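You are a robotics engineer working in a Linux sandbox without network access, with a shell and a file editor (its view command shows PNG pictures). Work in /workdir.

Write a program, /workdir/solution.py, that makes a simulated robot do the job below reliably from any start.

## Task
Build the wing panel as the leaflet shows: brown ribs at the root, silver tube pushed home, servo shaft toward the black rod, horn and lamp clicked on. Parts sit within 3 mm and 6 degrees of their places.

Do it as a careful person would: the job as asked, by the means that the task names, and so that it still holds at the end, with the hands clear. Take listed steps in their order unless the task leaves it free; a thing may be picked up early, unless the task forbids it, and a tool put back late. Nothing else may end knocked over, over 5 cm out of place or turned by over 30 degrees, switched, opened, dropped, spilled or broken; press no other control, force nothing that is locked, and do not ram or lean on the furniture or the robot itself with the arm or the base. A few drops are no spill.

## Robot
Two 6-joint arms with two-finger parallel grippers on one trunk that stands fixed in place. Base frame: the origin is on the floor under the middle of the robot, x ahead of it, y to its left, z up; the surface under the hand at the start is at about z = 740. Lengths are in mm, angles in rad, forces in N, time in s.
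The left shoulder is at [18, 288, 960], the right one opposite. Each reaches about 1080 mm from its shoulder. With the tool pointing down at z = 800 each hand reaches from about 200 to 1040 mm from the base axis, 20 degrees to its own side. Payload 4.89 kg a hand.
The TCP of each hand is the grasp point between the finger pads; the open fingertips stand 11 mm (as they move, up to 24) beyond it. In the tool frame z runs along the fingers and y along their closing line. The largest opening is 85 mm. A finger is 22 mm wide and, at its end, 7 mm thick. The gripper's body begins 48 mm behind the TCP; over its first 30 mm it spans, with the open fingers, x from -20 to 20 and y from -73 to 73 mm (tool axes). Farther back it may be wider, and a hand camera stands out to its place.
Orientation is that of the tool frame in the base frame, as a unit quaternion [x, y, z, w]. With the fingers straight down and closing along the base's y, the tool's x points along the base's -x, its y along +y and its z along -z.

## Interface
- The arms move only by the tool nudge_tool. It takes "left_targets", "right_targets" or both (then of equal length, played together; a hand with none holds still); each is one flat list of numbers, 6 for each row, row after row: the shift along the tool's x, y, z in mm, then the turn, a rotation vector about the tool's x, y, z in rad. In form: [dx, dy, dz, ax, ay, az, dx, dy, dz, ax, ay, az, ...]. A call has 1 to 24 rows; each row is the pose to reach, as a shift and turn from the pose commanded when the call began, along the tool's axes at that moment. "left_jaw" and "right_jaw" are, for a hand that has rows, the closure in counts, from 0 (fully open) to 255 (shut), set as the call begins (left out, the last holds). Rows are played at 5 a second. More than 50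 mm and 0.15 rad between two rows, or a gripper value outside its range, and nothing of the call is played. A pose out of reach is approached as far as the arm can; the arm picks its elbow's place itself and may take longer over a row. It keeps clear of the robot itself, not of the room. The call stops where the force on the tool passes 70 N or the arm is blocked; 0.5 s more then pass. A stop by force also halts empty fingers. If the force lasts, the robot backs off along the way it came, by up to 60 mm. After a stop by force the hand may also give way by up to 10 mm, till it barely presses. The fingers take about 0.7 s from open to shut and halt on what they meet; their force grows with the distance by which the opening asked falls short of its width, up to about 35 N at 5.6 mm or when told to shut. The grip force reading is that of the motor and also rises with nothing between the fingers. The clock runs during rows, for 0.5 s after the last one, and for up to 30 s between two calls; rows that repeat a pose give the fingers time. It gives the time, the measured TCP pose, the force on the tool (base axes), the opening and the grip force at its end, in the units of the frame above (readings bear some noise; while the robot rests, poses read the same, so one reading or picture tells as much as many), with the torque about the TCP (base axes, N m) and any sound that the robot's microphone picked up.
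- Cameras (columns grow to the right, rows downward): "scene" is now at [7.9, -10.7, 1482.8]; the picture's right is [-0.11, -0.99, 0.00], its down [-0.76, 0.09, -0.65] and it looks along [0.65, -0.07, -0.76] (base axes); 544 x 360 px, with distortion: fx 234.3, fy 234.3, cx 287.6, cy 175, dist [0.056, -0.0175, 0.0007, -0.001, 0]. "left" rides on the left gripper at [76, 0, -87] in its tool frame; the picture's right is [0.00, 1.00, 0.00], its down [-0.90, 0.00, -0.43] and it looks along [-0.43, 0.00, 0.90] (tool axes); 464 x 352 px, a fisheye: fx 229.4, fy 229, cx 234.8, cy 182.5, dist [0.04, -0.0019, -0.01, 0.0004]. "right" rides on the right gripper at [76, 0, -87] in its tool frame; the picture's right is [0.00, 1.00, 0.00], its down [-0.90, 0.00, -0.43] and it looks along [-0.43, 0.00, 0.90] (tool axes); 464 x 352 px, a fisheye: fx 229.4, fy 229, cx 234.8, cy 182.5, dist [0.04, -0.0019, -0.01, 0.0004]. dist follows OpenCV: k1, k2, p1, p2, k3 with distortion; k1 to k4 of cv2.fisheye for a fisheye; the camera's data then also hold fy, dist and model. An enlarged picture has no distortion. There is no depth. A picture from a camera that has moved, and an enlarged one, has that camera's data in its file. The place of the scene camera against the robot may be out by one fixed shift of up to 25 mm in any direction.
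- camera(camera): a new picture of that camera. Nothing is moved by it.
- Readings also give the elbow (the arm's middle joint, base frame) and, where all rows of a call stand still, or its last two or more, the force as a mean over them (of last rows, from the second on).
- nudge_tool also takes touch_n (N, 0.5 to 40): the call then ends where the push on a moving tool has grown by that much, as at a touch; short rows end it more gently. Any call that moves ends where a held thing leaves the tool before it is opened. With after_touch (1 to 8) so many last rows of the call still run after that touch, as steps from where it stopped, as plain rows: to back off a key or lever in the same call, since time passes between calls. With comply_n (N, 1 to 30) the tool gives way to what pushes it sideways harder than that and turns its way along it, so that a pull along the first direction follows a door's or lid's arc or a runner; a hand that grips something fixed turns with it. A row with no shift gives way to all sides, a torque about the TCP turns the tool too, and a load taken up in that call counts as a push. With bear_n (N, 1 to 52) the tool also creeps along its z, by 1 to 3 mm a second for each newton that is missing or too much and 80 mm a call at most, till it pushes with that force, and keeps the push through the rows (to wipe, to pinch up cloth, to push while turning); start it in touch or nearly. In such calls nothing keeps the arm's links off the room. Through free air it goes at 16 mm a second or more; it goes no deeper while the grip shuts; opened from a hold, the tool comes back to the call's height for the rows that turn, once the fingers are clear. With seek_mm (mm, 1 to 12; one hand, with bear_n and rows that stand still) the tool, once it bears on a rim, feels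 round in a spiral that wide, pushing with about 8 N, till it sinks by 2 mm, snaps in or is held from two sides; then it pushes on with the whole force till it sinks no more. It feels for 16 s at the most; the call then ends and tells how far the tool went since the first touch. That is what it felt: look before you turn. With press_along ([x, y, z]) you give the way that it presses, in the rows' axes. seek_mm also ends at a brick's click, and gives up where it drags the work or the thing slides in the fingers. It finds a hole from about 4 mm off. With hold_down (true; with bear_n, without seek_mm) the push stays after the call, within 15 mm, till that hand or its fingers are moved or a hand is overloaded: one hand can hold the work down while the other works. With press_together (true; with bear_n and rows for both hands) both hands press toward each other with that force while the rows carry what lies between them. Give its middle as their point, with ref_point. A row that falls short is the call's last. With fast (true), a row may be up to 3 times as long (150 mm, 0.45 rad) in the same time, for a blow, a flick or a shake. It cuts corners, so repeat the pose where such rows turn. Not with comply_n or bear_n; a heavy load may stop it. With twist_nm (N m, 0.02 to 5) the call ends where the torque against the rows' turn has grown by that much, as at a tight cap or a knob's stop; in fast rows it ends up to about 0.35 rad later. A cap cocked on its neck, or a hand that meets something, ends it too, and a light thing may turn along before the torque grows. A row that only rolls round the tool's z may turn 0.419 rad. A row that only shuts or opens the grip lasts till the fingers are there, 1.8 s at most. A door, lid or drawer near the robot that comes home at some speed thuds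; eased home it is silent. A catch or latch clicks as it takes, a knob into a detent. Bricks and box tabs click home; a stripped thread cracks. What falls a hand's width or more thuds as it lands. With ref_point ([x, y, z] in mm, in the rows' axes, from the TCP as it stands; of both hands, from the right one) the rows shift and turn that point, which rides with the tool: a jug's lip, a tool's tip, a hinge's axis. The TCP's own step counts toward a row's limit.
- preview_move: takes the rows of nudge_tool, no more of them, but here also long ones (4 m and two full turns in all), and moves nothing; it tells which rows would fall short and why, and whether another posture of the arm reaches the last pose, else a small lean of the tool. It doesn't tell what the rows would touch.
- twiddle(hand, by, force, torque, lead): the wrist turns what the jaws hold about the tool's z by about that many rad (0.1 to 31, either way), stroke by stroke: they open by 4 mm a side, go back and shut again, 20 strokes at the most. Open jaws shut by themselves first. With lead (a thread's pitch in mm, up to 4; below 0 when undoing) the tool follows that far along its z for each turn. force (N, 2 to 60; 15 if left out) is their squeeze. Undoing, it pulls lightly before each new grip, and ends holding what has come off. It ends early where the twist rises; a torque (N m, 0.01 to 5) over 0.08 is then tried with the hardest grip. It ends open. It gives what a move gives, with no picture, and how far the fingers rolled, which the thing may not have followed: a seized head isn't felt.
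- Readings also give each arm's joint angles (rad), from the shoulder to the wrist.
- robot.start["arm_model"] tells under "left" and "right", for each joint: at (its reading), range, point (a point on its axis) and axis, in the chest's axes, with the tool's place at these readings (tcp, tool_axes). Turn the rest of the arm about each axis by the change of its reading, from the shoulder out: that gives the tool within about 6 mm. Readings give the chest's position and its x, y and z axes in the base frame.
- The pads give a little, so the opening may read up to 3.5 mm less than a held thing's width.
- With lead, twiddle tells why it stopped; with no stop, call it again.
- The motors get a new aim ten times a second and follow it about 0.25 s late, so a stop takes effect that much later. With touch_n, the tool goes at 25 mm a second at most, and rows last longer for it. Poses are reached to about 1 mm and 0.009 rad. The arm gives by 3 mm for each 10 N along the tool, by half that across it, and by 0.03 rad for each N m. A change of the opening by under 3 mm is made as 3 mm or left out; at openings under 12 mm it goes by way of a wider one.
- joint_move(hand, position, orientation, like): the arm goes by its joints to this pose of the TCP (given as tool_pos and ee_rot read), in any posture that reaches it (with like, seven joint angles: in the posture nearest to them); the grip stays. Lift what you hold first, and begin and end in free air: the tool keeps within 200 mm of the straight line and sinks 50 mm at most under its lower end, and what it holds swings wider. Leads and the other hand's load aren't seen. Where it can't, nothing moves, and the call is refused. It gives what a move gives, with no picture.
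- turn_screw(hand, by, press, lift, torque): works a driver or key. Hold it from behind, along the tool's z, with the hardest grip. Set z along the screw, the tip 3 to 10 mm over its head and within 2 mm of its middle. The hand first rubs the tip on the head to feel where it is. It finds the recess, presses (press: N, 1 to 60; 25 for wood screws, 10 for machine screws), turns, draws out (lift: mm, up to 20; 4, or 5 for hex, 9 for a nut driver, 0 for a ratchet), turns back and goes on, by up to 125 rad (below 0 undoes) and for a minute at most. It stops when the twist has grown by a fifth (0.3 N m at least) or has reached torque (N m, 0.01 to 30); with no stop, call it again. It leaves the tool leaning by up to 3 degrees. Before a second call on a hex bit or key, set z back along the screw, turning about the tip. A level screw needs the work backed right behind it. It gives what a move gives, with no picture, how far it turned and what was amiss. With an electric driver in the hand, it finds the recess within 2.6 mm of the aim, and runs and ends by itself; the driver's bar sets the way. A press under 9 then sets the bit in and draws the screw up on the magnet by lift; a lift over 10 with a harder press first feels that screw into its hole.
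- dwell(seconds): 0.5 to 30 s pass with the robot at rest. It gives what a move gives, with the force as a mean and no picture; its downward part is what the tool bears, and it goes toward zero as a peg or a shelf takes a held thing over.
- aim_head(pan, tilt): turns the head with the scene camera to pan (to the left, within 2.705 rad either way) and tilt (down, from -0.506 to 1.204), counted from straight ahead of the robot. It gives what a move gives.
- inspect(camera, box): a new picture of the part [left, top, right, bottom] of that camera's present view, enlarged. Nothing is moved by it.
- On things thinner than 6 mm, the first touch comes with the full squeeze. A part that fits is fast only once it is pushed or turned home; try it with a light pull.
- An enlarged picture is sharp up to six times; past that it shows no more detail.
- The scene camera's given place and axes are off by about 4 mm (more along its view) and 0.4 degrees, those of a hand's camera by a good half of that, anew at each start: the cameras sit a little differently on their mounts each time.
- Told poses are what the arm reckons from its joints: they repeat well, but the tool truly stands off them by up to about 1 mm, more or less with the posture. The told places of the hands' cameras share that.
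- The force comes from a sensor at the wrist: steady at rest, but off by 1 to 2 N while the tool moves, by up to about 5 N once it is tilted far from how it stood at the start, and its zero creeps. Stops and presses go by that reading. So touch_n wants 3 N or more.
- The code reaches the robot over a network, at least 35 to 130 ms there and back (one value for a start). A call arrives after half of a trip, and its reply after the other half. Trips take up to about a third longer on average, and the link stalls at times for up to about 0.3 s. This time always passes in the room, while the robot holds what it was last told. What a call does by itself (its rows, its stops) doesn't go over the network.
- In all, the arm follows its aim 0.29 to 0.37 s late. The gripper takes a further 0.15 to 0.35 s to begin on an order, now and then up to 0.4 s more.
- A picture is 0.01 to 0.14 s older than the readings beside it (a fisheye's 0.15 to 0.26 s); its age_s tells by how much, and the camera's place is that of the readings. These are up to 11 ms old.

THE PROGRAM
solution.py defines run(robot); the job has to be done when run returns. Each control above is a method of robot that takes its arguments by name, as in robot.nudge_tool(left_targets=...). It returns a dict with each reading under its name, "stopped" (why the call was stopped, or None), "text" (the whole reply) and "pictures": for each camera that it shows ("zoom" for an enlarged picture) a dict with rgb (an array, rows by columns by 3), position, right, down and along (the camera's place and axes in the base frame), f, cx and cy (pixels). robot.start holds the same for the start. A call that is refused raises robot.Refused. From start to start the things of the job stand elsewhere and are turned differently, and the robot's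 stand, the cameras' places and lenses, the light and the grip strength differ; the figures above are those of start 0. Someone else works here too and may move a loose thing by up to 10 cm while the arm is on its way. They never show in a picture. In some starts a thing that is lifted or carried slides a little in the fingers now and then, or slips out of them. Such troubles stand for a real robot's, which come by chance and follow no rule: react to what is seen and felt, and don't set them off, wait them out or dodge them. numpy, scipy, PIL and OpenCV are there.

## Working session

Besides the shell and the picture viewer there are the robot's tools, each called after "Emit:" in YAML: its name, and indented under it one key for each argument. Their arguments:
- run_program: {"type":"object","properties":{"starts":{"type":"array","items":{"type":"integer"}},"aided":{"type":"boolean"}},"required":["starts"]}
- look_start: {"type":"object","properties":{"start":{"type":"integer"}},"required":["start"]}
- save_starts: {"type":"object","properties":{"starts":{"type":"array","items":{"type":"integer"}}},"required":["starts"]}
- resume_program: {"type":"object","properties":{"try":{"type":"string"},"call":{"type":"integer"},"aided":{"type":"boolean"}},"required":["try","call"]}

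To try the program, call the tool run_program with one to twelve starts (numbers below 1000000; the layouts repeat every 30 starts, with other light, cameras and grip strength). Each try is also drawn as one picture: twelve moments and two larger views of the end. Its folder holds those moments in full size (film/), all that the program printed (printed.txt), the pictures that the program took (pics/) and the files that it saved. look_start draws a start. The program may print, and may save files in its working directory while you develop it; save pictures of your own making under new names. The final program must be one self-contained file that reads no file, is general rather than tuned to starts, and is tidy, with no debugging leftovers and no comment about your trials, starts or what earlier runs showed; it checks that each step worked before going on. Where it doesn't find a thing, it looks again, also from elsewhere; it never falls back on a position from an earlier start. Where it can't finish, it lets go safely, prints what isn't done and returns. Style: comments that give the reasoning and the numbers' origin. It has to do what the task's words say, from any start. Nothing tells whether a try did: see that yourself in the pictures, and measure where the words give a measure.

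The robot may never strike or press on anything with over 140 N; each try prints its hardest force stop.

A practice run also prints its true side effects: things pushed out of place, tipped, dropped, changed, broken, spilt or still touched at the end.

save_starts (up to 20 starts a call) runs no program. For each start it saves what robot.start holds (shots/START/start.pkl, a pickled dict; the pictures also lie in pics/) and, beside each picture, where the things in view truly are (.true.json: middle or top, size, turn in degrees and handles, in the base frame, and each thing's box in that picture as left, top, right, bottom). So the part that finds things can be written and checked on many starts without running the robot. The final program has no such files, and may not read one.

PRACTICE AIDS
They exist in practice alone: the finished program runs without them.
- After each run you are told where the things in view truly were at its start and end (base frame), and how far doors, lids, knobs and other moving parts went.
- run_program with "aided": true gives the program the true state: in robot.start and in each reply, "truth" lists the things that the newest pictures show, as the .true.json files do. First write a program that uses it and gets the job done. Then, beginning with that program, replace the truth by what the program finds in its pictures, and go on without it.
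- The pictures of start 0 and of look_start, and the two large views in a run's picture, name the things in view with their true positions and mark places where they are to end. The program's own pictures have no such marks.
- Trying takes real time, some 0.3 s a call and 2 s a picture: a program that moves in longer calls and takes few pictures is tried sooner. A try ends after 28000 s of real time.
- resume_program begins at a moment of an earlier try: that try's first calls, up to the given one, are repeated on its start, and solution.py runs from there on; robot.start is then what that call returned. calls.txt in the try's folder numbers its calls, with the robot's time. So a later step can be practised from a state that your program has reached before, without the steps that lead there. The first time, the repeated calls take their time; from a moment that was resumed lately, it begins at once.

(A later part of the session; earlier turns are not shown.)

```bash
cd /workdir && cat dev/src/10_geometry.py dev/src/20_models.py
```

```text
"""Builds the wing panel on its jig, in the order of the leaflet.

Every thing is a small model made of convex solids, whose edges are fitted to the cameras' pictures.
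Places are given in the jig's frame: the origin is on the table, under the crossing of the root rib and
the main spar; x runs to the trailing edge, y from tip to root, z up. Lengths are in mm, angles in rad.
"""
import heapq
import math
from collections import namedtuple
from dataclasses import dataclass, replace
from functools import cached_property, lru_cache
from itertools import islice, product

import cv2
import numpy as np
from numpy.linalg import inv, norm
from scipy import ndimage
from scipy.optimize import least_squares
from scipy.spatial import ConvexHull
from scipy.spatial.transform import Rotation

# ---------------------------------------------------------------------------------------------- geometry

UP = np.array([0.0, 0.0, 1.0])


def twist(v):
    """The pose (or poses) given by a shift and a rotation vector, six numbers each."""
    v = np.asarray(v, float)
    pose = np.zeros(v.shape[:-1] + (4, 4))
    pose[..., :3, :3] = Rotation.from_rotvec(v[..., 3:]).as_matrix()
    pose[..., :3, 3] = v[..., :3]
    pose[..., 3, 3] = 1
    return pose


def untwist(pose):
    return np.r_[pose[:3, 3], Rotation.from_matrix(pose[:3, :3]).as_rotvec()]


def frame(x=0.0, y=0.0, z=0.0, yaw=0.0):
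    return twist([x, y, z, 0, 0, yaw])


def turn(x=0.0, y=0.0, z=0.0):
    return twist([0, 0, 0, x, y, z])


def shifted(pose, way):
    return frame(*way) @ pose


def raised(pose, height):
    return frame(z=height) @ pose


def pivoted(pose, pivot, rotation):
    """The pose after a turn, given as a rotation vector, about a fixed point."""
    return twist([*pivot, *rotation]) @ frame(*-pivot) @ pose


def arc(start, end):
    """The rotation vector that takes one direction to another by the shortest way."""
    axis = np.cross(start, end) + (1e-9, 0, 0)
    return unit(axis) * math.atan2(norm(axis), start @ end)


def slant(pose):
    """How far the pose's z is from upright."""
    return math.acos(np.clip(pose[2, 2], -1, 1))


def carry(pose, points):
    return np.asarray(points, float) @ np.swapaxes(pose[..., :3, :3], -1, -2) + (
        pose[:3, 3] if pose.ndim == 2 else pose[:, None, :3, 3])


def unit(v):
    return v / (norm(v, axis=-1, keepdims=True) + 1e-15)


def wrap(angle):
    return (angle + math.pi) % math.tau - math.pi


def box(xs, ys, zs):
    return np.array([(x, y, z) for x in xs for y in ys for z in zs], float)


def prism_x(outline, xs):
    return np.array([(x, y, z) for x in xs for y, z in outline], float)


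def prism_y(outline, ys):
    return np.array([(x, y, z) for y in ys for x, z in outline], float)


def lathe(rings, x=0.0, y=0.0, sides=24):
    """A solid of revolution about an upright axis; rings are (radius, height)."""
    a = np.arange(sides) * math.tau / sides
    return np.vstack([np.c_[x + r * np.cos(a), y + r * np.sin(a), np.full(sides, z)] for r, z in rings])


def dowel(rings, height):
    """A solid of revolution that lies along x at that height."""
    return lathe(rings)[:, (2, 0, 1)] + height * UP


class Shape:
    """A union of convex solids, each given by its corners, with sample points along its outer edges.

    A white spot is a point that shows white whatever the colour of the rest. The look is the shape whose edges
    a picture shows, where that is not the shape itself."""

    def __init__(self, solids, spacing=2.0, white_spot=None, look=None):
        self.solids, self.white_spot, self.look = solids, white_spot, look or self
        self.corners = np.vstack(solids)
        self.planes = []
        rows = []
        for corners in solids:
            hull = ConvexHull(corners)
            normals = hull.equations[:, :3]
            self.planes.append(np.unique(hull.equations.round(5), axis=0))
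            for a, others in enumerate(hull.neighbors):
                for k, b in enumerate(others):
                    if b > a and normals[a] @ normals[b] < 0.9999:
                        p, q = corners[np.delete(hull.simplices[a], k)]
                        length = norm(q - p)
                        count = max(1, int(length / spacing))
                        # Short edges weigh more per mm: they alone fix a long part lengthwise.
                        weight = length / count / math.sqrt(max(length, 6.0))
                        rows += [np.r_[p + t * (q - p), (q - p) / length, normals[a], normals[b], weight]
                                 for t in (np.arange(count) + 0.5) / count]
        rows = np.array(rows)
        points, a, b = rows[:, :3], rows[:, 6:9], rows[:, 9:12]
        # An edge is a mere seam where one of its faces runs on into another solid.
        seam = (self.distance(points + 0.1 * a - 0.03 * b) < 0) | (self.distance(points + 0.1 * b - 0.03 * a) < 0)
        self.points, self.along, self.face_a, self.face_b = np.hsplit(rows[~seam, :12], 4)
        self.weight = rows[~seam, 12]
        self.low, self.high = self.corners.min(0), self.corners.max(0)
        self.middle = (self.low + self.high) / 2
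        self.radius = norm(self.corners - self.middle, axis=1).max()
        self.slender = self.high[0] - self.low[0] > 10 * (self.high - self.low)[1:].max()

    @cached_property
    def skin(self):
        """Points strewn evenly over the surface, and their normals, each as long as the area that it stands for."""
        hulls = [ConvexHull(corners) for corners in self.solids]
        triangles = np.vstack([hull.points[hull.simplices] for hull in hulls])
        areas = norm(np.cross(*(triangles[:, k] - triangles[:, 0] for k in (1, 2))), axis=1) / 2
        count = 360
        drawn = np.searchsorted(np.cumsum(areas), (np.arange(count) + 0.5) / count * areas.sum())
        points = np.einsum('nk,nkd->nd', np.random.default_rng(0).dirichlet((1, 1, 1), count), triangles[drawn])
        normals = np.vstack([hull.equations[:, :3] for hull in hulls])[drawn]
        outer = self.distance(points + 0.05 * normals) > 0
        return points[outer], normals[outer] * areas.sum() / count

    @cached_property
    def balance(self):
        """The centre of weight, and the facets that the shape can lie on."""
        volumes = [ConvexHull(corners).volume for corners in self.solids]
        centre = np.average([(corners.min(0) + corners.max(0)) / 2 for corners in self.solids], 0, volumes)
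        return centre, ConvexHull(self.corners).equations

    def settle(self, pose):
        """The pose in which the shape comes to rest on the table: it tips onto the facet under its weight."""
        centre, facets = self.balance
        for _ in range(12):
            depths = -(facets @ (*centre, 1)) / np.maximum(facets[:, :3] @ -pose[2, :3], 1e-6)
            pose = pivoted(pose, carry(pose, centre), arc(pose[:3, :3] @ facets[depths.argmin(), :3], -UP))
        return raised(pose, -self.bottom(pose))

    def bottom(self, pose):
        return carry(pose, self.corners)[:, 2].min()

    def top(self, pose):
        return carry(pose, self.corners)[:, 2].max()

    def distance(self, points):
        """A lower bound on each point's distance from the shape; below zero inside it."""
        return np.min([(points @ p[:, :3].T + p[:, 3]).max(1) for p in self.planes], axis=0)

    def gap(self, other, pose, enough):
        """The room between this shape and another one that has that pose in its frame, up to enough."""
        room = enough
        if norm(carry(pose, other.middle) - self.middle) < self.radius + other.radius + enough:
            for shape, points in ((self, carry(pose, other.points)), (other, carry(inv(pose), self.points))):
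                points = points[((points > shape.low - room) & (points < shape.high + room)).all(1)]
                if len(points):
                    room = min(room, shape.distance(points).min())
        return room

    def hides(self, points, eye, margin):
        """Which points the shape, grown by the margin, hides from the eye."""
        hidden = np.zeros(len(points), bool)
        for p in self.planes:
            near = points @ p[:, :3].T + p[:, 3] - margin
            far = p[:, :3] @ eye + p[:, 3] - margin
            cut = near / np.where(near == far, 1e-9, near - far)
            enter = np.where(near > 0, np.where(far > 0, 2, cut), 0).max(1)
            leave = np.where((near <= 0) & (far > 0), cut, 1).min(1)
            hidden |= enter < leave
        return hidden


# ------------------------------------------------------------------------------------------------ models
# All sizes were measured on close pictures of the kit; the places come from the leaflet's view from above.
# A part's frame has x along its length, y across it (the way the fingers close) and z up.

TABLE = 740.0                                   # height of the table in the base frame
SLOTS = (0, -45, -90, -135, -180, -250, -290)   # y of the rib slots, from the root
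TIP_SLOT = -337
SADDLES = (-22, -158, -310)                     # y of the spar saddles and of the trailing edge's rests
BED = 30.0                                      # height of the combs, saddles and rests


def jig_solids():
    def post(middle, inner, outer, foot, top):
        side = math.copysign(1, inner)
        return [(middle + inner, foot), (middle + outer, foot), (middle + outer, top),
                (middle + inner + 1.4 * side, top), (middle + inner, top - 2.6)]

    solids = [box((-66, 144), (-372, 35), (0, 11.1)), prism_x(post(0, 12, 18, 11.1, 37.3), (-8, 8))]
    for xs in ((-26, -14), (74, 86)):
        solids.append(box(xs, (-354.3, 16), (11.1, BED)))
        for side in (1, -1):
            solids += [prism_x(post(y, 2.3 * side, 8.4 * side, BED, 39.4), xs) for y in SLOTS]
            solids.append(prism_x(post(TIP_SLOT, 11.35 * side, 17.3 * side, BED, 39.4), xs))
    for y in SADDLES:
        ys = (y - 6, y + 6)
        solids += [box((-12, 12), ys, (11.1, BED)), box((108, 142), ys, (11.1, BED)),
                   prism_y(post(0, 135.3, 142, BED, 36.3), ys)]
        solids += [prism_y(post(0, 5.25 * side, 12 * side, BED, 36), ys) for side in (1, -1)]
    return solids


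# The aerofoil of ribs and tip as (distance from the nose, height), and its notches as (from, to, floor).
FOIL_TOP = ((0, 9.2), (1.8, 13), (5, 16.6), (9.4, 19.4), (18.5, 22.9), (25, 25), (40, 27.3), (53.5, 28),
            (66.5, 28), (80, 27), (95, 25), (113.4, 21.3), (126.5, 18.7), (170, 6.4))
FOIL_BOTTOM = ((0, 9.2), (1.8, 5.7), (6, 3.2), (14, 1.2), (25, 0.3), (40, 0), (170, 0))
NOTCHES = ((10.7, 17.3, 15.2), (54.7, 65.3, 22), (114.7, 125.3, 14.3))
CHAMFER = 1.2


def foil_slice(start, end, floor=None, roof=None):
    """The outline of the aerofoil between two distances from the nose, with x from mid-chord."""
    stops = sorted({start, end, *(c for c, _ in FOIL_TOP + FOIL_BOTTOM if start < c < end)})
    lower = [(c - 85, np.interp(c, *zip(*FOIL_BOTTOM)) if roof is None else roof) for c in stops]
    if floor is not None:
        return lower + [(start - 85, floor), (end - 85, floor)]
    inner = (start + CHAMFER * (start > 0), end - CHAMFER * (end < 170))
    tops = [*inner, *(c for c in stops if inner[0] < c < inner[1])]
    return (lower + [(c - 85, np.interp(c, *zip(*FOIL_TOP))) for c in tops]
            + [(c - 85, np.interp(c, *zip(*FOIL_TOP)) - 2) for c in (start, end) if 0 < c < 170])


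def foil_solids(ys):
    bounds = [0, *(c for notch in NOTCHES for c in notch[:2]), 170]
    outlines = [foil_slice(start, end) for start, end in zip(bounds[::2], bounds[1::2])]
    # The main spar's notch has a twin from below, for the lower spar.
    outlines += [foil_slice(*notch, roof=6.2 if notch is NOTCHES[1] else None) for notch in NOTCHES]
    return [prism_y(outline, ys) for outline in outlines]


def tip_solids():
    whole = np.array(foil_slice(0, 170))
    outer = np.vstack([prism_y(whole, (-3.2,)), prism_y(whole * (1, 0.86), (-11,))])
    return foil_solids((-3.2, 11)) + [outer, lathe(((7.3, 22), (7.3, 28.1)), -0.8, 2),
                                      lathe(((1.9, 28.1), (1.9, 32.5), (1.1, 34.2)), -0.8, 2, 12)]


def mount_solids():
    def wall(inner, outer, side):
        """In section, with the chamfer that leads the servo in."""
        return np.array([(inner, 0), (outer, 0), (outer, 12.4), (inner + 1.7, 12.4), (inner, 10.3)]) * (side, 1)

    solids = [box((-33, -21.1), (-11.6, 11.6), (12.4, 14.7)), box((24.4, 33), (-11.6, 11.6), (4.7, 7.1))]
    for side in (1, -1):
        solids += [box((19.4 * side, 24.4 * side), (-11.6, 11.6), (0, 12.4)),
                   prism_x(wall(7.2, 11.6, side), (-19.4, 19.4)), prism_y(wall(14.4, 19.4, side), (-7.2, 7.2))]
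    return solids


SHAFT = -7.15   # x of the shaft on the servo
JIG = Shape(jig_solids(), 3.0)
COMBS = Shape(JIG.solids[1:], 3.0)   # the jig's blue parts
SPAR = Shape([box((-175, 175), (-5, 5), (0, 6))])
RIB = Shape(foil_solids((-2, 2)), 1.3)
TIP = Shape(tip_solids())
STRIP = Shape([prism_x(((-12.5, 0), (12.5, 0), (12.5, 2), (-12.5, 6.3)), (-168, 168))])
ROD = Shape([dowel(((3, -175), (3, 175)), 3)], 3.0)
# The tube's flanks mirror what lies under it, so only its upper part stands out.
GLEAM = Shape([dowel(((1.8, -92.5), (3, -89.2), (3, 89.2), (1.8, 92.5)), 5)])
TUBE = Shape([dowel(((2.5, -92.5), (4, -89.2), (4, 89.2), (2.5, 92.5)), 4)], look=GLEAM)
MOUNT = Shape(mount_solids(), 1.5)
SERVO = Shape([box((-14, 14), (-6.65, 6.65), (0, 25.6)), box((-19.4, 19.4), (-6.65, 6.65), (18.6, 20.3)),
               lathe(((6.44, 25.6), (6.44, 29.6)), SHAFT), lathe(((2.6, 25.6), (2.6, 28.9)), 1.3, 0, 16),
               lathe(((2.44, 29.6), (2.44, 33.2), (1.7, 34.4)), SHAFT, 0, 16)], 1.0, (SHAFT, 0, 33))
HORN = Shape([lathe(((5.5, 0), (5.5, 9))), box((4, 22), (-3, 3), (6.9, 8.9))], 1.0)
LAMP = Shape([lathe(((6.5, 0), (6.5, 10), (5.3, 12.5), (3.2, 15), (1, 16)))], 1.0)

# What the parts come in, and the leaflet, which leans back by 30 degrees from its foot at x = 0.
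RACK_BASE = box((-57, 66), (-105, 105), (0, 5))
RACK_SLOTS = [frame(0, y, 5) for y in range(90, -91, -30)]
RACK = Shape([RACK_BASE] + [carry(slot, box((x - 6, x + 6), (2.8 * side, 6.7 * side), (0, 6)))
                            for slot, x, side in product(RACK_SLOTS, (-45, 55), (1, -1))], 3.0)
FULL_RACK = Shape([RACK_BASE] + [carry(slot, solid) for slot in RACK_SLOTS for solid in RIB.solids], 3.0)
SPAR_TRAY = Shape([box((-104, 104), (-50, 50), (0, 4))]
                  + [box((x - 4, x + 4), (-50, 50), (4, 18)) for x in (-100, 100)], 4.0)
LONG_TRAY = Shape([box((-74, 74), (-52, 60), (0, 4))]
                  + [box((x - 5, x + 5), (-52, 60), (4, 18)) for x in (-69, 69)], 4.0)
TRAY_HEIGHT = 14.0
LEAFLET = Shape([prism_y(((0, 2), (150, 262), (200, 0), (3, 0)), (-212, 212))], 6.0)
LEAFLET_FOOT = Shape([box((0, 50), (-212, 212), (0, 2))], 6.0)


# ------------------------------------------------------------------------------------------------- grips

DOWN = np.diag([-1.0, 1.0, -1.0, 1.0])      # the tool with its fingers down, closing along y, its camera toward -x
PAD = 11.0                                  # half the width of a finger
ACROSS, LENGTHWISE, EDGEWISE = np.eye(4), frame(yaw=math.pi / 2), turn(x=math.pi / 2)   # closing along y, x, z


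def fingertip(width):
    """How far the fingers reach beyond the TCP at that opening; they swing on 57 mm links."""
    return math.sqrt(57 ** 2 - (width / 2 - 6.3) ** 2) - 32.8


# The joints at the forearm's end fit into a ball of 70 mm radius.
FOREARM_END = Shape([lathe(((30, -70), (70, -30), (70, 30), (30, 70)), sides=8)], 10.0)


@lru_cache(None)
def gripper(width, whole=True):
    """The gripper at that opening, in the tool's frame: body, palm and fingers; whole, with camera and wrist."""
    half, tip = width / 2, fingertip(width)
    solids = [box((-38, 38), (-42, 42), (-150, -70)), box((-20, 20), (-30, 30), (-70, -48))]
    solids += [box((38, 98), (-24, 24), (-125, -72)), lathe(((60, -150), (60, -300)), sides=8)] * whole
    for side in (1, -1):
        link = ((half + 7.5, tip - 6), (half + 16.5, tip - 16), (half + 20, tip - 40), (half + 7.5, tip - 40))
        knuckle = ((half + 2, tip - 38), (half + 24, tip - 38), (max(half + 31, 58), -62), (max(half + 31, 58), -78),
                   (8, -78))
        solids += [box((-PAD, PAD), (half * side, (half + 7.5) * side), (tip - 38, tip)),
                   prism_x(np.array(link) * (side, 1), (-8, 8)), prism_x(np.array(knuckle) * (side, 1), (-20, 20))]
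    return Shape(solids, 4.0)


@dataclass(frozen=True, eq=False)
class Grip:
    tool: np.ndarray        # the tool's pose in the part's frame
    contact: np.ndarray     # the place between the pads, in the tool's frame; the part can pivot about its y
    width: float
    cost: float             # about 1 for each thing that makes the grip less sure
    fitting: bool           # whether the part can go into the wing with it


def grips(shape, closing, places, leans, depths, fitting=False, offsets=(0,), camera_sides=(0, math.pi), doubt=0.0):
    """Grips on the places (x, z) of a shape, the first place being the best.

    The tool leans about the closing line, and the place lies so deep between the pads and so far off their middle."""
    found = []
    for (rank, (x, z)), lean, side, depth, offset in product(enumerate(places), leans, camera_sides, depths, offsets):
        contact = frame(x, 0, z) @ closing
        tips = contact @ turn(y=lean) @ frame(yaw=side) @ DOWN @ frame(offset, 0, depth)
        points = carry(inv(tips), np.vstack([shape.points, shape.skin[0]]))
        between = points[(abs(points[:, 0]) < PAD) & (points[:, 2] < 0) & (points[:, 2] > -38), 1]
        width = np.ptp(between)
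        tool = tips @ frame(0, between.min() + width / 2, -fingertip(width))
        cost = doubt + 0.3 * rank + 3 * (1 / depth - 1 / depths[0]) + abs(offset) / 6
        found.append(Grip(tool, inv(tool) @ contact, width, cost, fitting))
    return found


@dataclass(frozen=True, eq=False)
class Kind:
    """What there is to know about one sort of part."""
    name: str
    shape: Shape
    colour: str
    shelf: float                        # the height at which it is laid out
    grips: list
    likenesses: tuple = (np.eye(4),)    # turns after which it is the same part
    axis: tuple = None                  # a point and the direction of the line that it is round about

    @property
    def fitting_grips(self):
        return [grip for grip in self.grips if grip.fitting]

    @cached_property
    def rests(self):
        """The part on the table, upright and on either side."""
        sides = [self.shape.settle(turn(x=angle)) for angle in (math.pi / 2, -math.pi / 2)]
        return [np.eye(4), *(shifted(side, carry(side, self.shape.middle) * (-1, -1, 0)) for side in sides)]

    def plain(self, pose):
        """Of the poses that look the same, the most upright; a round part is turned till its y is level."""
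        if self.axis:
            point, direction = carry(pose, self.axis[0]), pose[:3, :3] @ self.axis[1]
            level = np.cross(UP, direction)
            if norm(level) > 0.1:
                pose = pivoted(pose, point, direction * math.atan2(np.cross(pose[:3, 1], level) @ direction,
                                                                   pose[:3, 1] @ level))
        return min((pose @ likeness for likeness in self.likenesses), key=lambda pose: round(slant(pose), 3))


def at(xs, z):
    return [(x, z) for x in xs]


def rolled(angle, z):
    return frame(z=z) @ turn(x=angle) @ frame(z=-z)


# With its fitting grips a part is taken as it is laid out. The others set it right after a fall: a long part is
# handed to the other hand, and a small one turns by a quarter as the tool swings from one side to the other.
STEEP = (0, -0.2, 0.2, -0.4, 0.4)
EITHER_FACE = (0, -0.35, 0.35, math.pi, math.pi - 0.35, math.pi + 0.35)
ALL_ROUND = np.arange(24) * math.tau / 24
CORNERS = (0, -5, 5, -8.5, 8.5)     # close to the table, a leaning tool gets at a small part only with a corner
END_FOR_END = (np.eye(4), frame(yaw=math.pi))
GAPS = (6.5, 51.5, -51)             # where the fingers on a long part pass between ribs, saddles and rests
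ANYWHERE = (0, 30, -30, 60, -60, 90, -90, 120, -120, 150, -150)


def foil_grips(shape, z, depths):
    """By the faces, or by top and bottom, preferably where those run nearly parallel."""
    return (grips(shape, ACROSS, at((0, -10, 10, 25, -30, 40, -48), z), STEEP, (9, 5), True)
            + grips(shape, ACROSS, at((-25, 0, 25, -50, 50), 10), (-0.7, 0.7, *EITHER_FACE[3:]), (7, 1))
            + grips(shape, EDGEWISE, at((-25, -10, -42, 12, 42, -58, 58), 10), EITHER_FACE, depths))


def small_grips(shape, z, lengthwise_place):
    """From all round, with either closing line that lets the part turn upright; the third gets it out of a corner."""
    return (grips(shape, ACROSS, [(0, z)], ALL_ROUND, (5, 2.7), offsets=CORNERS)
            + grips(shape, LENGTHWISE, [lengthwise_place], ALL_ROUND, (5, 2.7), offsets=CORNERS)
            + grips(shape, EDGEWISE, [(0, shape.middle[2])], ALL_ROUND, (5, 2.7, 1), offsets=CORNERS[:3], doubt=1))


SPRUCE_SPAR = Kind('spar', SPAR, 'spruce', TRAY_HEIGHT,
                   grips(SPAR, ACROSS, at(GAPS, 3), STEEP, (4.5, 2.5, 1.2), True)
                   + grips(SPAR, ACROSS, at(ANYWHERE, 3), (0, -0.6, 0.6), (4.5, 2))
                   + grips(SPAR, EDGEWISE, at(ANYWHERE, 3), (0,), (6, 3.5)),
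                   tuple(end @ rolled(angle, 3) for angle in (0, math.pi) for end in END_FOR_END))
BROWN_RIB = Kind('brown rib', RIB, 'brown', 5.0, foil_grips(RIB, 19, (7, 3, 1.2)))
BALSA_RIB = replace(BROWN_RIB, name='balsa rib', colour='balsa')
WING_TIP = Kind('wing tip', TIP, 'white', 0.0, foil_grips(TIP, 17, (8, 3)))
EDGE_STRIP = Kind('trailing edge', STRIP, 'balsa', TRAY_HEIGHT,
                  grips(STRIP, ACROSS, at((-44.5, 46, -20, 20), 2), STEEP, (4, 1.4), True)
                  + grips(STRIP, ACROSS, at(ANYWHERE, 2), (0, -0.6, 0.6, math.pi), (4, 1.4))
                  + grips(STRIP, EDGEWISE, at(ANYWHERE, 2), (0, math.pi), (8,)))
CARBON_ROD = Kind('black rod', ROD, 'black', TRAY_HEIGHT,
                  grips(ROD, ACROSS, at(GAPS, 3), STEEP, (4, 2.2), True)
                  + grips(ROD, ACROSS, at(ANYWHERE, 3), (0, -0.6, 0.6), (4, 2.2)),
                  END_FOR_END, ((0, 0, 3), (1, 0, 0)))
# The tube is taken by the end that stays outside the wing: best with the tool leaning back so far that the hand's
# camera sees the other end and the hole that it has to enter, else upright.
SILVER_TUBE = Kind('silver tube', TUBE, 'silver', TRAY_HEIGHT,
                   grips(TUBE, ACROSS, at((82, 85), 4), (0.8,), (5,), True, camera_sides=(0,))
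                   + grips(TUBE, ACROSS, at((85, 88), 4), (0, 0.2), (5, 3), True, camera_sides=(0,), doubt=5)
                   + grips(TUBE, ACROSS, at(ANYWHERE[:5], 4), (0, -0.6, 0.6), (5, 3)),
                   END_FOR_END, (GLEAM.middle, (1, 0, 0)))
SERVO_MOUNT = Kind('servo mount', MOUNT, 'orange', 0.0,
                   grips(MOUNT, ACROSS, at((0, -8, 8), 9), STEEP, (6,), True) + small_grips(MOUNT, 7, (0, 10)))
# The servo is taken above the mount's rim.
AILERON_SERVO = Kind('servo', SERVO, 'grey', 0.0,
                     grips(SERVO, ACROSS, at((-3, -7, 3), 25), STEEP, (3.5,), True) + small_grips(SERVO, 19.5, (0, 19.5)))
SERVO_HORN = Kind('horn', HORN, 'white', 0.0,
                  grips(HORN, ACROSS, at((0,), 4.5), STEEP, (2.7,), True, (0, -4, 4, -7, 7))
                  + small_grips(HORN, 4.5, (0, 7.9)))
RED_LAMP = Kind('lamp', LAMP, 'red', 0.0,
                grips(LAMP, ACROSS, at((0,), 5), STEEP, (3,), True, (0, -5, 5))
                + grips(LAMP, ACROSS, at((0,), 6), ALL_ROUND, (2.7, 1.5), offsets=CORNERS),
                tuple(frame(yaw=angle) for angle in ALL_ROUND[::2]), ((0, 0, 0), (0, 0, 1)))
```

```bash
cd /workdir && cat dev/src/30_vision.py
```

```text
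# ------------------------------------------------------------------------------------------------ vision

# Colours are judged against the green mat, which cancels the light and the camera's cast. Each has ranges of
# warmth log(R/B), greenness log(G/sqrt(RB)) and lightness log(mean/mat's mean), with the mat set to MAT.
MAT = np.array([70.0, 105.0, 86.0], np.float32)
COLOURS = {
    'mat': ((-0.3, -0.05), (0.2, 0.45), (-0.6, 0.5)),
    'blue': ((-1.4, -0.3), (-0.3, 0.08), (-0.8, 1.0)),
    'spruce': ((0.45, 0.85), (0.07, 0.17), (-0.4, 0.8)),
    'balsa': ((0.2, 0.48), (0.02, 0.11), (-0.35, 0.9)),
    'brown': ((0.45, 1.1), (-0.03, 0.08), (-1.0, 0.45)),
    'wood': ((0.2, 1.1), (-0.03, 0.11), (-1.0, 0.9)),
    'white': ((-0.08, 0.07), (-0.06, 0.05), (0.45, 2.0)),
    'pale': ((-0.1, 0.16), (-0.06, 0.05), (-0.6, 2.0)),     # white in the fingers' shadow
    'silver': ((-0.08, 0.14), (-0.05, 0.09), (-0.1, 2.0)),
    'paper': ((0.0, 0.2), (-0.04, 0.06), (0.3, 2.0)),
    'black': ((-0.2, 0.2), (-0.1, 0.1), (-3.0, -0.6)),
    'grey': ((-0.1, 0.08), (-0.02, 0.12), (-0.9, 0.2)),
    'neutral': ((-0.1, 0.16), (-0.04, 0.12), (-0.9, 2.0)),  # the grey servo together with its white label
    'orange': ((0.95, 1.6), (-0.1, 0.1), (-0.8, 0.7)),
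    'red': ((0.6, 1.8), (-0.9, -0.28), (-1.0, 0.6)),
}
COLOUR_BLUR = (0.08, 0.05, 0.2)     # how gradually the three ranges end
FACE_SPREAD = (0.15, 0.07, 0.35)    # how much the three vary over one face, by grain and shadows


def mat_colour(rgb):
    """The mat's colour in a picture, or None if it hardly shows."""
    flat = rgb[::3, ::3].reshape(-1, 3).astype(np.float32)
    red, green, blue = np.log(flat + 8).T
    mat = (green - red > 0.3) & (green - blue > 0.08) & (flat[:, 1] > 45)
    return np.median(flat[mat], axis=0) if mat.mean() > 0.03 else None


class Picture:
    """An enlarged, so undistorted, picture. Its pose is the camera's: x to the right, y down, z ahead."""

    def __init__(self, rgb, focal, centre, pose, mat):
        self.rgb, self.focal, self.centre, self.pose = rgb, focal, np.array(centre), pose
        self.soft = cv2.GaussianBlur(rgb.astype(np.float32), (0, 0), 0.8)
        red, green, blue = cv2.split(np.log(self.soft * (MAT / mat) + 8))
        self.tones = (red - blue, green - (red + blue) / 2, (red + green + blue) / 3 - np.log(MAT + 8).mean())
        self.blockers = []      # (shape, pose, margin) of what stands in the way
        self.stacks = {}
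        self.depth = self.evidence = None
        self.open = np.ones(rgb.shape[:2], np.float32)      # where a search may look

    def layers(self, colour):
        """The picture with a fourth layer, from 0 to 1: how well each pixel has that colour."""
        if colour not in self.stacks:
            miss = sum((np.maximum(np.maximum(low - tone, tone - high), 0) / blur) ** 2
                       for tone, (low, high), blur in zip(self.tones, COLOURS[colour], COLOUR_BLUR))
            self.stacks[colour] = np.dstack([self.soft, np.exp(-miss).astype(np.float32)])
        return self.stacks[colour]

    def keep_to_table(self):
        """Closes floor, walls and the table's dark edge to a search: all that is outside the mat's outline."""
        mat = cv2.morphologyEx((self.layers('mat')[..., 3] > 0.7).astype(np.uint8), cv2.MORPH_OPEN, np.ones((5, 5)))
        if mat.any():
            self.open[:] = 0
            cv2.fillConvexPoly(self.open, cv2.convexHull(cv2.findNonZero(mat)), 1)

    def cover(self, shape, pose):
        """Closes what a known thing takes up to a search."""
        for solid in shape.solids:
            outline = cv2.convexHull(self.pixels(solid, pose).clip(-9999, 9999).round().astype(np.int32))
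            cv2.fillConvexPoly(self.open, outline, 0)
            cv2.polylines(self.open, [outline], True, 0, 2)

    def faces(self, blockers):
        """For each pixel, the depth and the number of the nearest face of the known things."""
        size = np.array(self.rgb.shape[1::-1])
        depth, numbers, count = np.full(size[::-1], 1e4, np.float32), np.zeros(size[::-1], int), 1
        for shape, pose, margin in blockers:
            view = inv(pose) @ self.pose
            for solid, planes in zip(shape.solids, shape.planes):
                at = self.pixels(solid, pose)
                (left, top), (right, bottom) = np.clip([at.min(0) - 9, at.max(0) + 9], 0, size).astype(int)
                rows, columns = np.mgrid[top:bottom, left:right]
                rays = np.dstack([columns - self.centre[0], rows - self.centre[1], np.full(rows.shape, self.focal)])
                slopes = rays.astype(np.float32) @ (planes[:, :3] @ view[:3, :3] / self.focal).T.astype(np.float32)
                cuts = (margin - planes @ view[:, 3]).astype(np.float32) / np.where(slopes == 0, 1e-9, slopes)
                entries = np.where(slopes < 0, cuts, 0)
                window = np.s_[top:bottom, left:right]
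                nearer = entries.max(2) < np.minimum(np.where(slopes < 0, 1e4, cuts).min(2), depth[window])
                depth[window][nearer] = entries.max(2)[nearer]
                numbers[window][nearer] = count + entries.argmax(2)[nearer]
                count += len(planes)
        return depth, numbers

    def weigh(self, colour, blockers):
        """Works out how far each pixel speaks for or against a part of that colour in front of the known things.

        The colour counts only where the face that is known to be there, give or take two pixels, looks different."""
        self.depth, numbers = self.faces([*self.blockers, *blockers])
        present, numbers = np.unique(numbers, return_inverse=True)
        numbers = numbers.reshape(self.depth.shape)
        tones = np.dstack(self.tones) / np.array(FACE_SPREAD, np.float32)
        usual = np.array([ndimage.median(tone, numbers, np.arange(len(present))) for tone in cv2.split(tones)]).T
        usual = usual.astype(np.float32)[numbers]
        change = np.min([((tones - np.roll(usual, shift, (0, 1))) ** 2).sum(2)
                         for shift in product((-2, 0, 2), repeat=2)], axis=0)
        like = self.layers('neutral' if colour == 'grey' else colour)[..., 3] * np.maximum(self.open, self.depth < 1e4)
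        self.evidence = like * (1 - np.exp(-change)) - 0.6 * (1 - like)

    def votes(self, points, poses):
        """The evidence at points in those poses; none where they are hidden or out of the picture."""
        seen = carry(inv(self.pose) @ poses, points)
        at = self.centre + self.focal * seen[..., :2] / np.maximum(seen[..., 2:], 1.0)
        return sample(self.evidence, at) * (seen[..., 2] < sample(self.depth, at) + 3) * self.holds(at)

    @property
    def eye(self):
        return self.pose[:3, 3]

    def pixels(self, points, pose=np.eye(4)):
        """Where points, given in a frame with that pose (or those poses), lie in the picture."""
        seen = carry(inv(self.pose) @ pose, points)
        return self.centre + self.focal * seen[..., :2] / np.maximum(seen[..., 2:], 1.0)

    def ground(self, pixels, height):
        """The points at that height which lie behind the pixels."""
        rays = np.c_[(np.atleast_2d(pixels) - self.centre) / self.focal, np.ones(len(np.atleast_2d(pixels)))]
        rays = rays @ self.pose[:3, :3].T
        return self.eye + rays * (height - self.eye[2]) / np.minimum(rays[:, 2:], -0.05)

    def holds(self, pixels):
        return ((pixels > 3) & (pixels < np.array(self.rgb.shape[1::-1]) - 4)).all(-1)

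    def scale(self, points):
        """Pixels per mm at the points."""
        return self.focal / np.maximum((points - self.eye) @ self.pose[:3, 2], 1.0)


def sample(image, pixels):
    pixels = pixels.astype(np.float32)
    return cv2.remap(image, pixels[..., 0], pixels[..., 1], cv2.INTER_LINEAR, borderMode=cv2.BORDER_REPLICATE)


class Edges:
    """The edges of a posed shape that a picture should show."""

    def __init__(self, picture, shape, pose, blockers=(), most=700):
        self.picture, shape = picture, shape.look
        eye = carry(inv(pose), picture.eye)
        view = unit(eye - shape.points)
        a, b = (view * shape.face_a).sum(1), (view * shape.face_b).sum(1)
        crease = (a > 0) & (b > 0) & ((shape.face_a * shape.face_b).sum(1) < 0.8)
        index = np.flatnonzero(((a * b < 0) | crease) & picture.holds(picture.pixels(shape.points, pose)))
        index = index[~shape.hides(shape.points[index], eye, -0.05)]
        for other, where, margin in (*picture.blockers, *blockers):
            index = index[~other.hides(carry(inv(where) @ pose, shape.points[index]),
                                       carry(inv(where), picture.eye), margin)]
        # Thinning by weight spares the short edges.
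        total = np.cumsum(shape.weight[index])
        self.weight = shape.weight[index]
        if len(index) > most:
            keep, count = np.unique(np.searchsorted(total, (np.arange(most) + 0.5) / most * total[-1]),
                                    return_counts=True)
            index, self.weight = index[keep], count * total[-1] / most
        self.points, self.outline = shape.points[index], ~crease[index]
        at = picture.pixels(self.points, pose)
        self.along = unit(picture.pixels(self.points + 0.2 * shape.along[index], pose) - at)
        self.out = self.along[:, ::-1] * (-1, 1)
        outward = picture.pixels(self.points + 0.2 * (shape.face_a + shape.face_b)[index], pose) - at
        self.out *= np.where((self.out * outward).sum(1) < 0, -1, 1)[:, None]
        self.scale = picture.scale(carry(pose, self.points))

    def __len__(self):
        return len(self.points)

    def score(self, poses, gap, colour):
        """For each pose, the share of the edges that have a step across them and the colour on their inside."""
        at = self.picture.pixels(self.points, poses)
        step = self.out * np.maximum(gap * self.scale, 1.2)[:, None]
        image = self.picture.layers(colour)
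        inner, outer = sample(image, at - step), sample(image, at + step)
        change = ((inner[..., :3] - outer[..., :3]) ** 2).sum(-1)
        sharp = change / (change + 18.0 ** 2)
        fits = np.where(self.outline, sharp * (0.15 + 0.85 * inner[..., 3]) * (1 - 0.4 * outer[..., 3]),
                        (0.5 + 0.5 * sharp) * (0.1 + 0.5 * (inner[..., 3] * outer[..., 3])))
        return (fits * self.picture.holds(at)) @ self.weight

    def match(self, pose, reach):
        """Looks across each edge, up to the reach in mm, for a step; gives its pixel and how much it counts."""
        at = self.picture.pixels(self.points, pose)
        span = np.maximum(reach * self.scale, 2.0)
        count = int(min(24, max(5, 2 * span.max())))
        offsets = np.linspace(-1, 1, 2 * count + 1) * span[:, None]
        line = at[:, None] + offsets[..., None] * self.out[:, None]
        across = 0.7 * self.out[:, None]
        slope = norm(sum(sample(self.picture.soft, line + across + k * self.along[:, None])
                         - sample(self.picture.soft, line - across + k * self.along[:, None])
                         for k in (-1.5, 0, 1.5)), axis=2) / 3
        left, middle, right = slope[:, :-2], slope[:, 1:-1], slope[:, 2:]
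        peaks = middle * ((middle >= left) & (middle > right))
        best = np.argmax(peaks * np.exp(-(offsets[:, 1:-1] / span[:, None]) ** 2), axis=1)
        a, b, c, peak, offset = (v[np.arange(len(best)), best] for v in (left, middle, right, peaks, offsets[:, 1:]))
        offset = offset + 0.5 * (a - c) / np.minimum(a - 2 * b + c, -1e-6) * span / count * (peak > 0)
        return at + offset[:, None] * self.out, peak ** 2 / (peak ** 2 + 6.0 ** 2) * (peak > 2.5)


def solve(residuals, prior, sigma, weights, tolerance):
    """Robust Gauss-Newton: the step that brings the residuals (in pixels) to zero, held by a prior."""
    step = np.zeros(len(sigma))
    base = residuals(step)
    jacobian = np.array([(residuals(1e-5 * e) - base) / 1e-5 for e in np.eye(len(sigma))]).T
    for _ in range(5):
        w = weights / (1 + ((base + jacobian @ step) / tolerance) ** 2) ** 2
        information = jacobian.T @ (jacobian * w[:, None]) + np.diag(1 / np.square(sigma))
        step = np.linalg.solve(information, -jacobian.T @ (w * base) - prior / np.square(sigma))
    return step


FREE = 1e3                  # a sigma that leaves a freedom to the pictures
REACHES = (1.5, 0.8, 0.5)   # mm: how far each round of a fit looks for its edges
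SEEN = 0.3                  # the support from which a fit counts; chance gives under 0.2


class Matcher:
    """Fits a shape of some colour to pictures.

    Its six freedoms are the shifts along and the turns about the axes, which are a pose in the shape's frame."""

    def __init__(self, pictures, shape, colour, blockers=(), axes=np.eye(4)):
        self.pictures, self.shape, self.colour, self.blockers, self.axes = pictures, shape, colour, blockers, axes
        spreads = (carry(inv(axes), shape.corners) ** 2).mean(0)
        self.levers = np.r_[1, 1, 1, np.sqrt(spreads.sum() - spreads)]      # mm that each freedom moves the shape

    def about(self, axes):
        return Matcher(self.pictures, self.shape, self.colour, self.blockers, axes)

    def level(self, pose):
        """The matcher whose axes stand upright in the middle of the shape when that has the pose."""
        heading = math.atan2(pose[1, 0], pose[0, 0])
        return self.about(inv(pose) @ frame(*carry(pose, self.shape.middle), heading))

    def moved(self, pose, steps):
        return pose @ self.axes @ twist(steps) @ inv(self.axes)

    def edges(self, pose, most=700):
        return [e for e in (Edges(p, self.shape, pose, self.blockers, most) for p in self.pictures) if len(e)]

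    def search(self, pose, spread, tries=700):
        """The best scoring pose within the spread (six half-widths), by narrowing random draws."""
        sets = self.edges(pose, 200)
        if not sets:
            return pose
        random = np.random.default_rng(0)
        spread = np.array(spread, float)
        draws = random.uniform(-1, 1, (2 * tries, 6)) * spread
        for gap in (1.6, 1.2, 0.8, 0.5):
            scores = sum(e.score(self.moved(pose, draws), gap, self.colour) for e in sets)
            best = draws[np.argsort(-scores)[:12]]
            width = np.minimum(np.maximum(0.6 * gap / self.levers, 0.5 * best.std(0)), 0.5 * spread)
            draws = np.vstack([best, best[random.integers(0, 12, tries)] + random.normal(size=(tries, 6)) * width])
        return self.moved(pose, best[0])

    def refine(self, pose, sigma, prior=None, reaches=REACHES):
        """Fits the edges closely; sigma says how far each freedom may stray from the prior pose."""
        prior = pose if prior is None else prior
        sets = self.edges(pose)
        for reach in reaches if sets else ():
            found = [e.match(pose, reach) for e in sets]

            def residuals(step):
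                return np.concatenate([((e.picture.pixels(e.points, self.moved(pose, step)) - at) * e.out).sum(1)
                                       for e, (at, _) in zip(sets, found)])

            # Close up, it is no longer the pixels that limit a fit but the model, which is good to some 0.3 mm.
            weights = np.concatenate([e.weight * trust / (1 + (0.3 * e.scale) ** 2)
                                      for e, (_, trust) in zip(sets, found)])
            tolerance = np.concatenate([np.maximum(0.6 * reach * e.scale, 1.0) for e in sets])
            strayed = untwist(inv(prior @ self.axes) @ pose @ self.axes)
            pose = self.moved(pose, solve(residuals, strayed, np.array(sigma), weights, tolerance))
        return pose

    def support(self, pose):
        """How well the pictures bear the pose out, from 0 to about 0.8."""
        sets = self.edges(pose)
        share = sum(e.score(pose[None], 0.5, self.colour)[0] for e in sets) / (sum(e.weight.sum() for e in sets) + 3.0)
        for picture in self.pictures if self.shape.white_spot else ():
            at = picture.pixels([[self.shape.white_spot]], pose)
            share += 0.12 * sample(picture.layers('white'), at)[0, 0, 3] / len(self.pictures)
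        return share

    def confirm(self, expected, sigma, spread):
        """(support, pose) of a shape that should be within sigma of the expected pose.

        Among many edges some other pose always fits a little, so one within the spread must fit clearly better."""
        near = self.refine(expected, sigma)
        far = self.refine(self.search(expected, spread), np.add(sigma, 0.4 * np.array(spread)), expected)
        fits = [(self.support(pose), pose) for pose in (near, far)]
        log('     near', round(fits[0][0], 2), untwist(inv(expected) @ near) * DEG, 'far', round(fits[1][0], 2), untwist(inv(expected) @ far) * DEG)  #DEV
        show('anchor' if self.shape is JIG else 'confirm', self.pictures, [(self.shape, near, self.blockers), (self.shape, far, self.blockers)], self.colour, expected, sigma, spread, self.axes)  #DEV
        return fits[int(fits[1][0] > 1.05 * fits[0][0] + 0.03)]

    def lengthwise(self, pose):
        """The pose of a long shape, shifted to where its ends show; in other fits they count for too little.

        The place where an arm begins to hide the shape looks like an end too, so a shift has to pay for itself."""
        shifts = np.arange(-20, 20, 0.25)
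        poses = pose @ twist(np.outer(shifts, (1, 0, 0, 0, 0, 0)))
        scores = sum(edges.score(poses, 0.5, self.colour) for edges in self.edges(pose))
        scores -= 0.05 * abs(shifts) + 0.9 * np.tanh(abs(shifts))
        log('     lengthwise', shifts[scores.argmax()], round(scores.max() - scores[80], 1))  #DEV
        return poses[scores.argmax()]

    def slide(self, pose, spread):
        """(support, pose) of a shape that has kept its height and its lean, but may be off by that spread."""
        level, radius = self.level(pose), self.shape.radius
        # Lengthwise, a long shape is known less well; and where its ends don't show, it mustn't run off.
        pose = level.search(pose, (max(spread, radius / 9), spread, 0, 0, 0, min(0.4, spread / radius)), 500)
        pose = level.refine(pose, (3, 3, 0.3, 0.004, 0.004, 3 / radius))
        return self.support(pose), pose

    def recognise(self, guess, loyalty=0.0):
        """(support, pose) of a shape that rests about at the guess.

        A small outline tells little about the turn, a long one all but which end is which: each way is tried,
        and where they fit alike to within the loyalty, the guess is kept."""
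        ways = 2 if self.shape.radius > 30 else 8
        fits = [self.slide(pivoted(guess, carry(guess, self.shape.middle), UP * way * math.tau / ways), 10)
                for way in range(ways)]
        log('     ways', [round(float(f[0]), 2) for f in fits]) if self.shape in (STRIP, FULL_RACK) or loyalty > 0.03 else 0  #DEV
        return max(fits, key=lambda fit: fit[0] + loyalty * (fit is fits[0]))

    def coverage(self, poses):
        """For each pose, the evidence under the shape's outlines, as a share of a middling outline's area."""
        points, normals = self.shape.skin
        sunk = poses[:, 2, :3] @ points.T + poses[:, 2, 3:] < -1.5
        total = 0
        for picture in self.pictures:
            views = unit(carry(inv(poses), picture.eye[None])[:, 0] - self.shape.middle)
            total += (np.where(sunk, -1, picture.votes(points, poses)) * np.maximum(views @ normals.T, 0)).sum(1)
        return total / (len(self.pictures) * norm(normals, axis=1).sum() / 4)

    def gather(self, poses, first_step, keep):
        """Lets each pose climb to where it covers the most evidence; gives the best few that differ."""
        random = np.random.default_rng(0)
        centred = self.about(frame(*self.shape.middle))
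        scale = np.r_[1 + np.ptp(self.shape.corners, axis=0) / 100, 1 / centred.levers[3:]]
        for step in np.geomspace(first_step, 0.3, 14):
            steps = random.normal(size=(len(poses), 30, 6)) * step * scale * (random.random((len(poses), 30, 6)) < 0.5)
            steps[:, 0] = 0
            draws = centred.moved(np.repeat(poses, 30, axis=0), steps.reshape(-1, 6))
            scores = self.coverage(draws).reshape(-1, 30)
            poses = draws[np.arange(len(poses)) * 30 + scores.argmax(1)]
        return self.distinct(poses, scores.max(1), keep)

    def distinct(self, poses, scores, keep):
        """The best poses, leaving out those that put the shape's corners nearly where a better one does."""
        corners = carry(poses, box(*zip(self.shape.low, self.shape.high)))
        chosen = []
        while len(chosen) < keep and scores.max() > -FREE:
            chosen.append(scores.argmax())
            scores = np.where(norm(corners - corners[chosen[-1]], axis=2).max(1) < 6, -FREE, scores)
        return poses[chosen]

    def proposals(self, spot):
        """Poses through the space near the spot that two pictures or more take for the part."""
        shape, random, count = self.shape, np.random.default_rng(0), 6000
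        cell = 2.5 if shape.radius > 50 else 1.5
        sides = np.arange(-shape.radius - 60, shape.radius + 60, cell)
        layer = np.dstack([*np.meshgrid(sides + spot[0], sides + spot[1]), np.zeros((len(sides),) * 2)])
        cells, heats = [], []
        for height in np.arange(1, 85, cell):
            heat = sum(picture.votes(layer, frame(z=height)) for picture in self.pictures)
            cells.append(layer[heat > 1.2] + height * UP)
            heats.append(np.exp(2 * heat[heat > 1.2]))
        cells, heats = np.vstack(cells), np.concatenate(heats)
        if len(cells) < 8:
            return None
        # Two cells far apart, but within the shape's length, tell the way that a long shape runs.
        a, b = cells[random.choice(len(cells), (2, 3 * count), p=heats / heats.sum())]
        spans = norm(b - a, axis=1)
        pairs = np.argsort(np.where(spans < 2 * shape.radius, -spans, 0))[:count]
        a, b, slack = a[pairs], b[pairs], np.maximum(shape.radius - spans[pairs, None] / 2, 0)
        if shape.radius > 50:
            x, y, z = unit(b - a).T
            angles = np.c_[np.arctan2(y, x), -np.arcsin(z), random.uniform(0, math.tau, count)]
            middles = (a + b) / 2 + unit(b - a) * slack * random.uniform(-1, 1, (count, 1))
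        else:
            # A small shape mostly lies square on one of its sides.
            angles = random.uniform(0, math.tau, (count, 3))
            angles[::2, 1:] = (angles[::2, 1:] / (math.pi / 2)).round() * math.pi / 2
            middles = (a + b) / 2
        return twist(np.c_[middles, Rotation.from_euler('ZYX', angles).as_rotvec()]) @ frame(*-shape.middle)

    def discover(self, spot, plain, hints):
        """(support, pose) of a shape that lies anyhow near the spot, or about at one of the hints; the pictures
        must have been weighed, and plain picks one of the poses that look the same.

        Its colour tells the place, and its edges tell which of the ways that cover much the same is the true one."""
        shape, centred = self.shape, self.about(frame(*self.shape.middle))
        poses, starts = self.proposals(spot), list(hints)
        if poses is not None:
            poses = self.gather(self.distinct(poses, self.coverage(poses), 30), 5.0, 3)
            turns = Rotation.create_group('O').as_rotvec()
            turns = turns[(abs(twist(np.c_[0 * turns, turns])[:, 0, 0]) > 0.5) | (shape.radius < 30)]
            turned = [centred.moved(pose, np.c_[0 * turns, turns]) for pose in poses]
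            starts += list(self.gather(np.vstack(turned), 3.0, 8))
            # On a ground of its own colour, only the ends of a rib stand out; it may be rolled anyhow about them.
            if shape is RIB:
                starts += [poses[0] @ end @ rolled(angle, 6) for end in END_FOR_END for angle in ALL_ROUND]
        fits = []
        for pose in starts:
            pose = plain(centred.refine(centred.search(plain(pose), 3 / centred.levers, 300), 3 / centred.levers))
            fits.append((self.support(pose), pose, 0))
            # Lying on the table is both likely and exact, so it gets the benefit of the doubt.
            lying = shape.settle(pose)
            if norm(carry(pose, shape.corners) - carry(lying, shape.corners), axis=1).max() < 7:
                fits.append((*self.slide(lying, 3), 0.06))
        if not fits:
            return 0, None
        scores = [seen + bonus + 0.4 * self.coverage(pose[None])[0] - self.oddness(pose) for seen, pose, bonus in fits]
        seen, pose, _ = fits[np.argmax(scores)]
        log('     fits', [(int(i), round(scores[i], 2), round(fits[i][0], 2)) for i in np.argsort(scores)[::-1][:4]], 'cover', round(self.coverage(pose[None])[0], 2), 'odd', round(self.oddness(pose), 2))  #DEV
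        return seen * (self.coverage(pose[None])[0] > 0.1), plain(pose)

    def oddness(self, pose):
        """A penalty for a pose that floats or sinks into something."""
        room = self.shape.bottom(pose)
        for shape, where, _ in self.blockers:
            room = shape.gap(self.shape, inv(where) @ pose, min(room, 8))
        return 0.04 * max(0, abs(room) - 1.5)


def sightings(picture, shape, colour, region, rest=np.eye(4), most=4, swing=None):
    """Poses at which the shape, resting as given, may lie in the region ((x0, x1), (y0, y1)); best first.

    The picture is laid flat at the shape's height, and the shape's outline from above is slid and turned over it.
    Long outlines look the same after half a turn, so they are turned by no more than that."""
    rest = frame(*-carry(rest, shape.middle)[:2]) @ rest
    solids = [carry(rest, solid) for solid in shape.solids]
    corners = np.vstack(solids)
    height = 0.35 * corners[:, 2].min() + 0.65 * corners[:, 2].max()
    radius = norm(corners[:, :2], axis=1).max()
    cell = 2.5 if radius > 50 else 1.5
    swing = swing or (math.pi / 2 if radius > 25 else math.pi)
    xs, ys = (np.arange(low - radius, high + radius, cell) for low, high in region)
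    at = picture.pixels(np.dstack([*np.meshgrid(xs, ys), np.full((len(ys), len(xs)), height)]))
    flat = sample(picture.layers(colour)[..., 3] * picture.open, at) * picture.holds(at)
    half = int(radius / cell) + 5
    best, best_yaw = np.zeros_like(flat), np.zeros_like(flat)
    for yaw in np.arange(-swing, swing, min(0.3, 4.5 / radius)):
        mask = np.zeros((2 * half + 1,) * 2, np.uint8)
        for solid in solids:
            outline = (carry(frame(yaw=yaw), solid)[:, :2] / cell + half) * 16
            cv2.fillConvexPoly(mask, cv2.convexHull(outline.astype(np.int32)), 1, cv2.LINE_4, 4)
        ring = cv2.dilate(mask, np.ones((7, 7))) - cv2.dilate(mask, np.ones((3, 3)))
        fit = cv2.filter2D(flat, -1, (mask / mask.sum() - ring / ring.sum()).astype(np.float32),
                           borderType=cv2.BORDER_CONSTANT)
        best_yaw[fit > best] = yaw
        best = np.maximum(best, fit)
    best *= np.outer(abs(ys - np.mean(region[1])) < np.ptp(region[1]) / 2,
                     abs(xs - np.mean(region[0])) < np.ptp(region[0]) / 2)
    poses = []
    while len(poses) < most and best.max() > 0.12:
        row, column = np.unravel_index(best.argmax(), best.shape)
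        place = frame(xs[column], ys[row], 0, best_yaw[row, column])
        poses.append(place @ rest)
        taken = cv2.convexHull(((carry(place, corners)[:, :2] - (xs[0], ys[0])) / cell).astype(np.int32))
        cv2.fillConvexPoly(best, taken, 0)
        cv2.polylines(best, [taken], True, 0, 7)
    return poses
```

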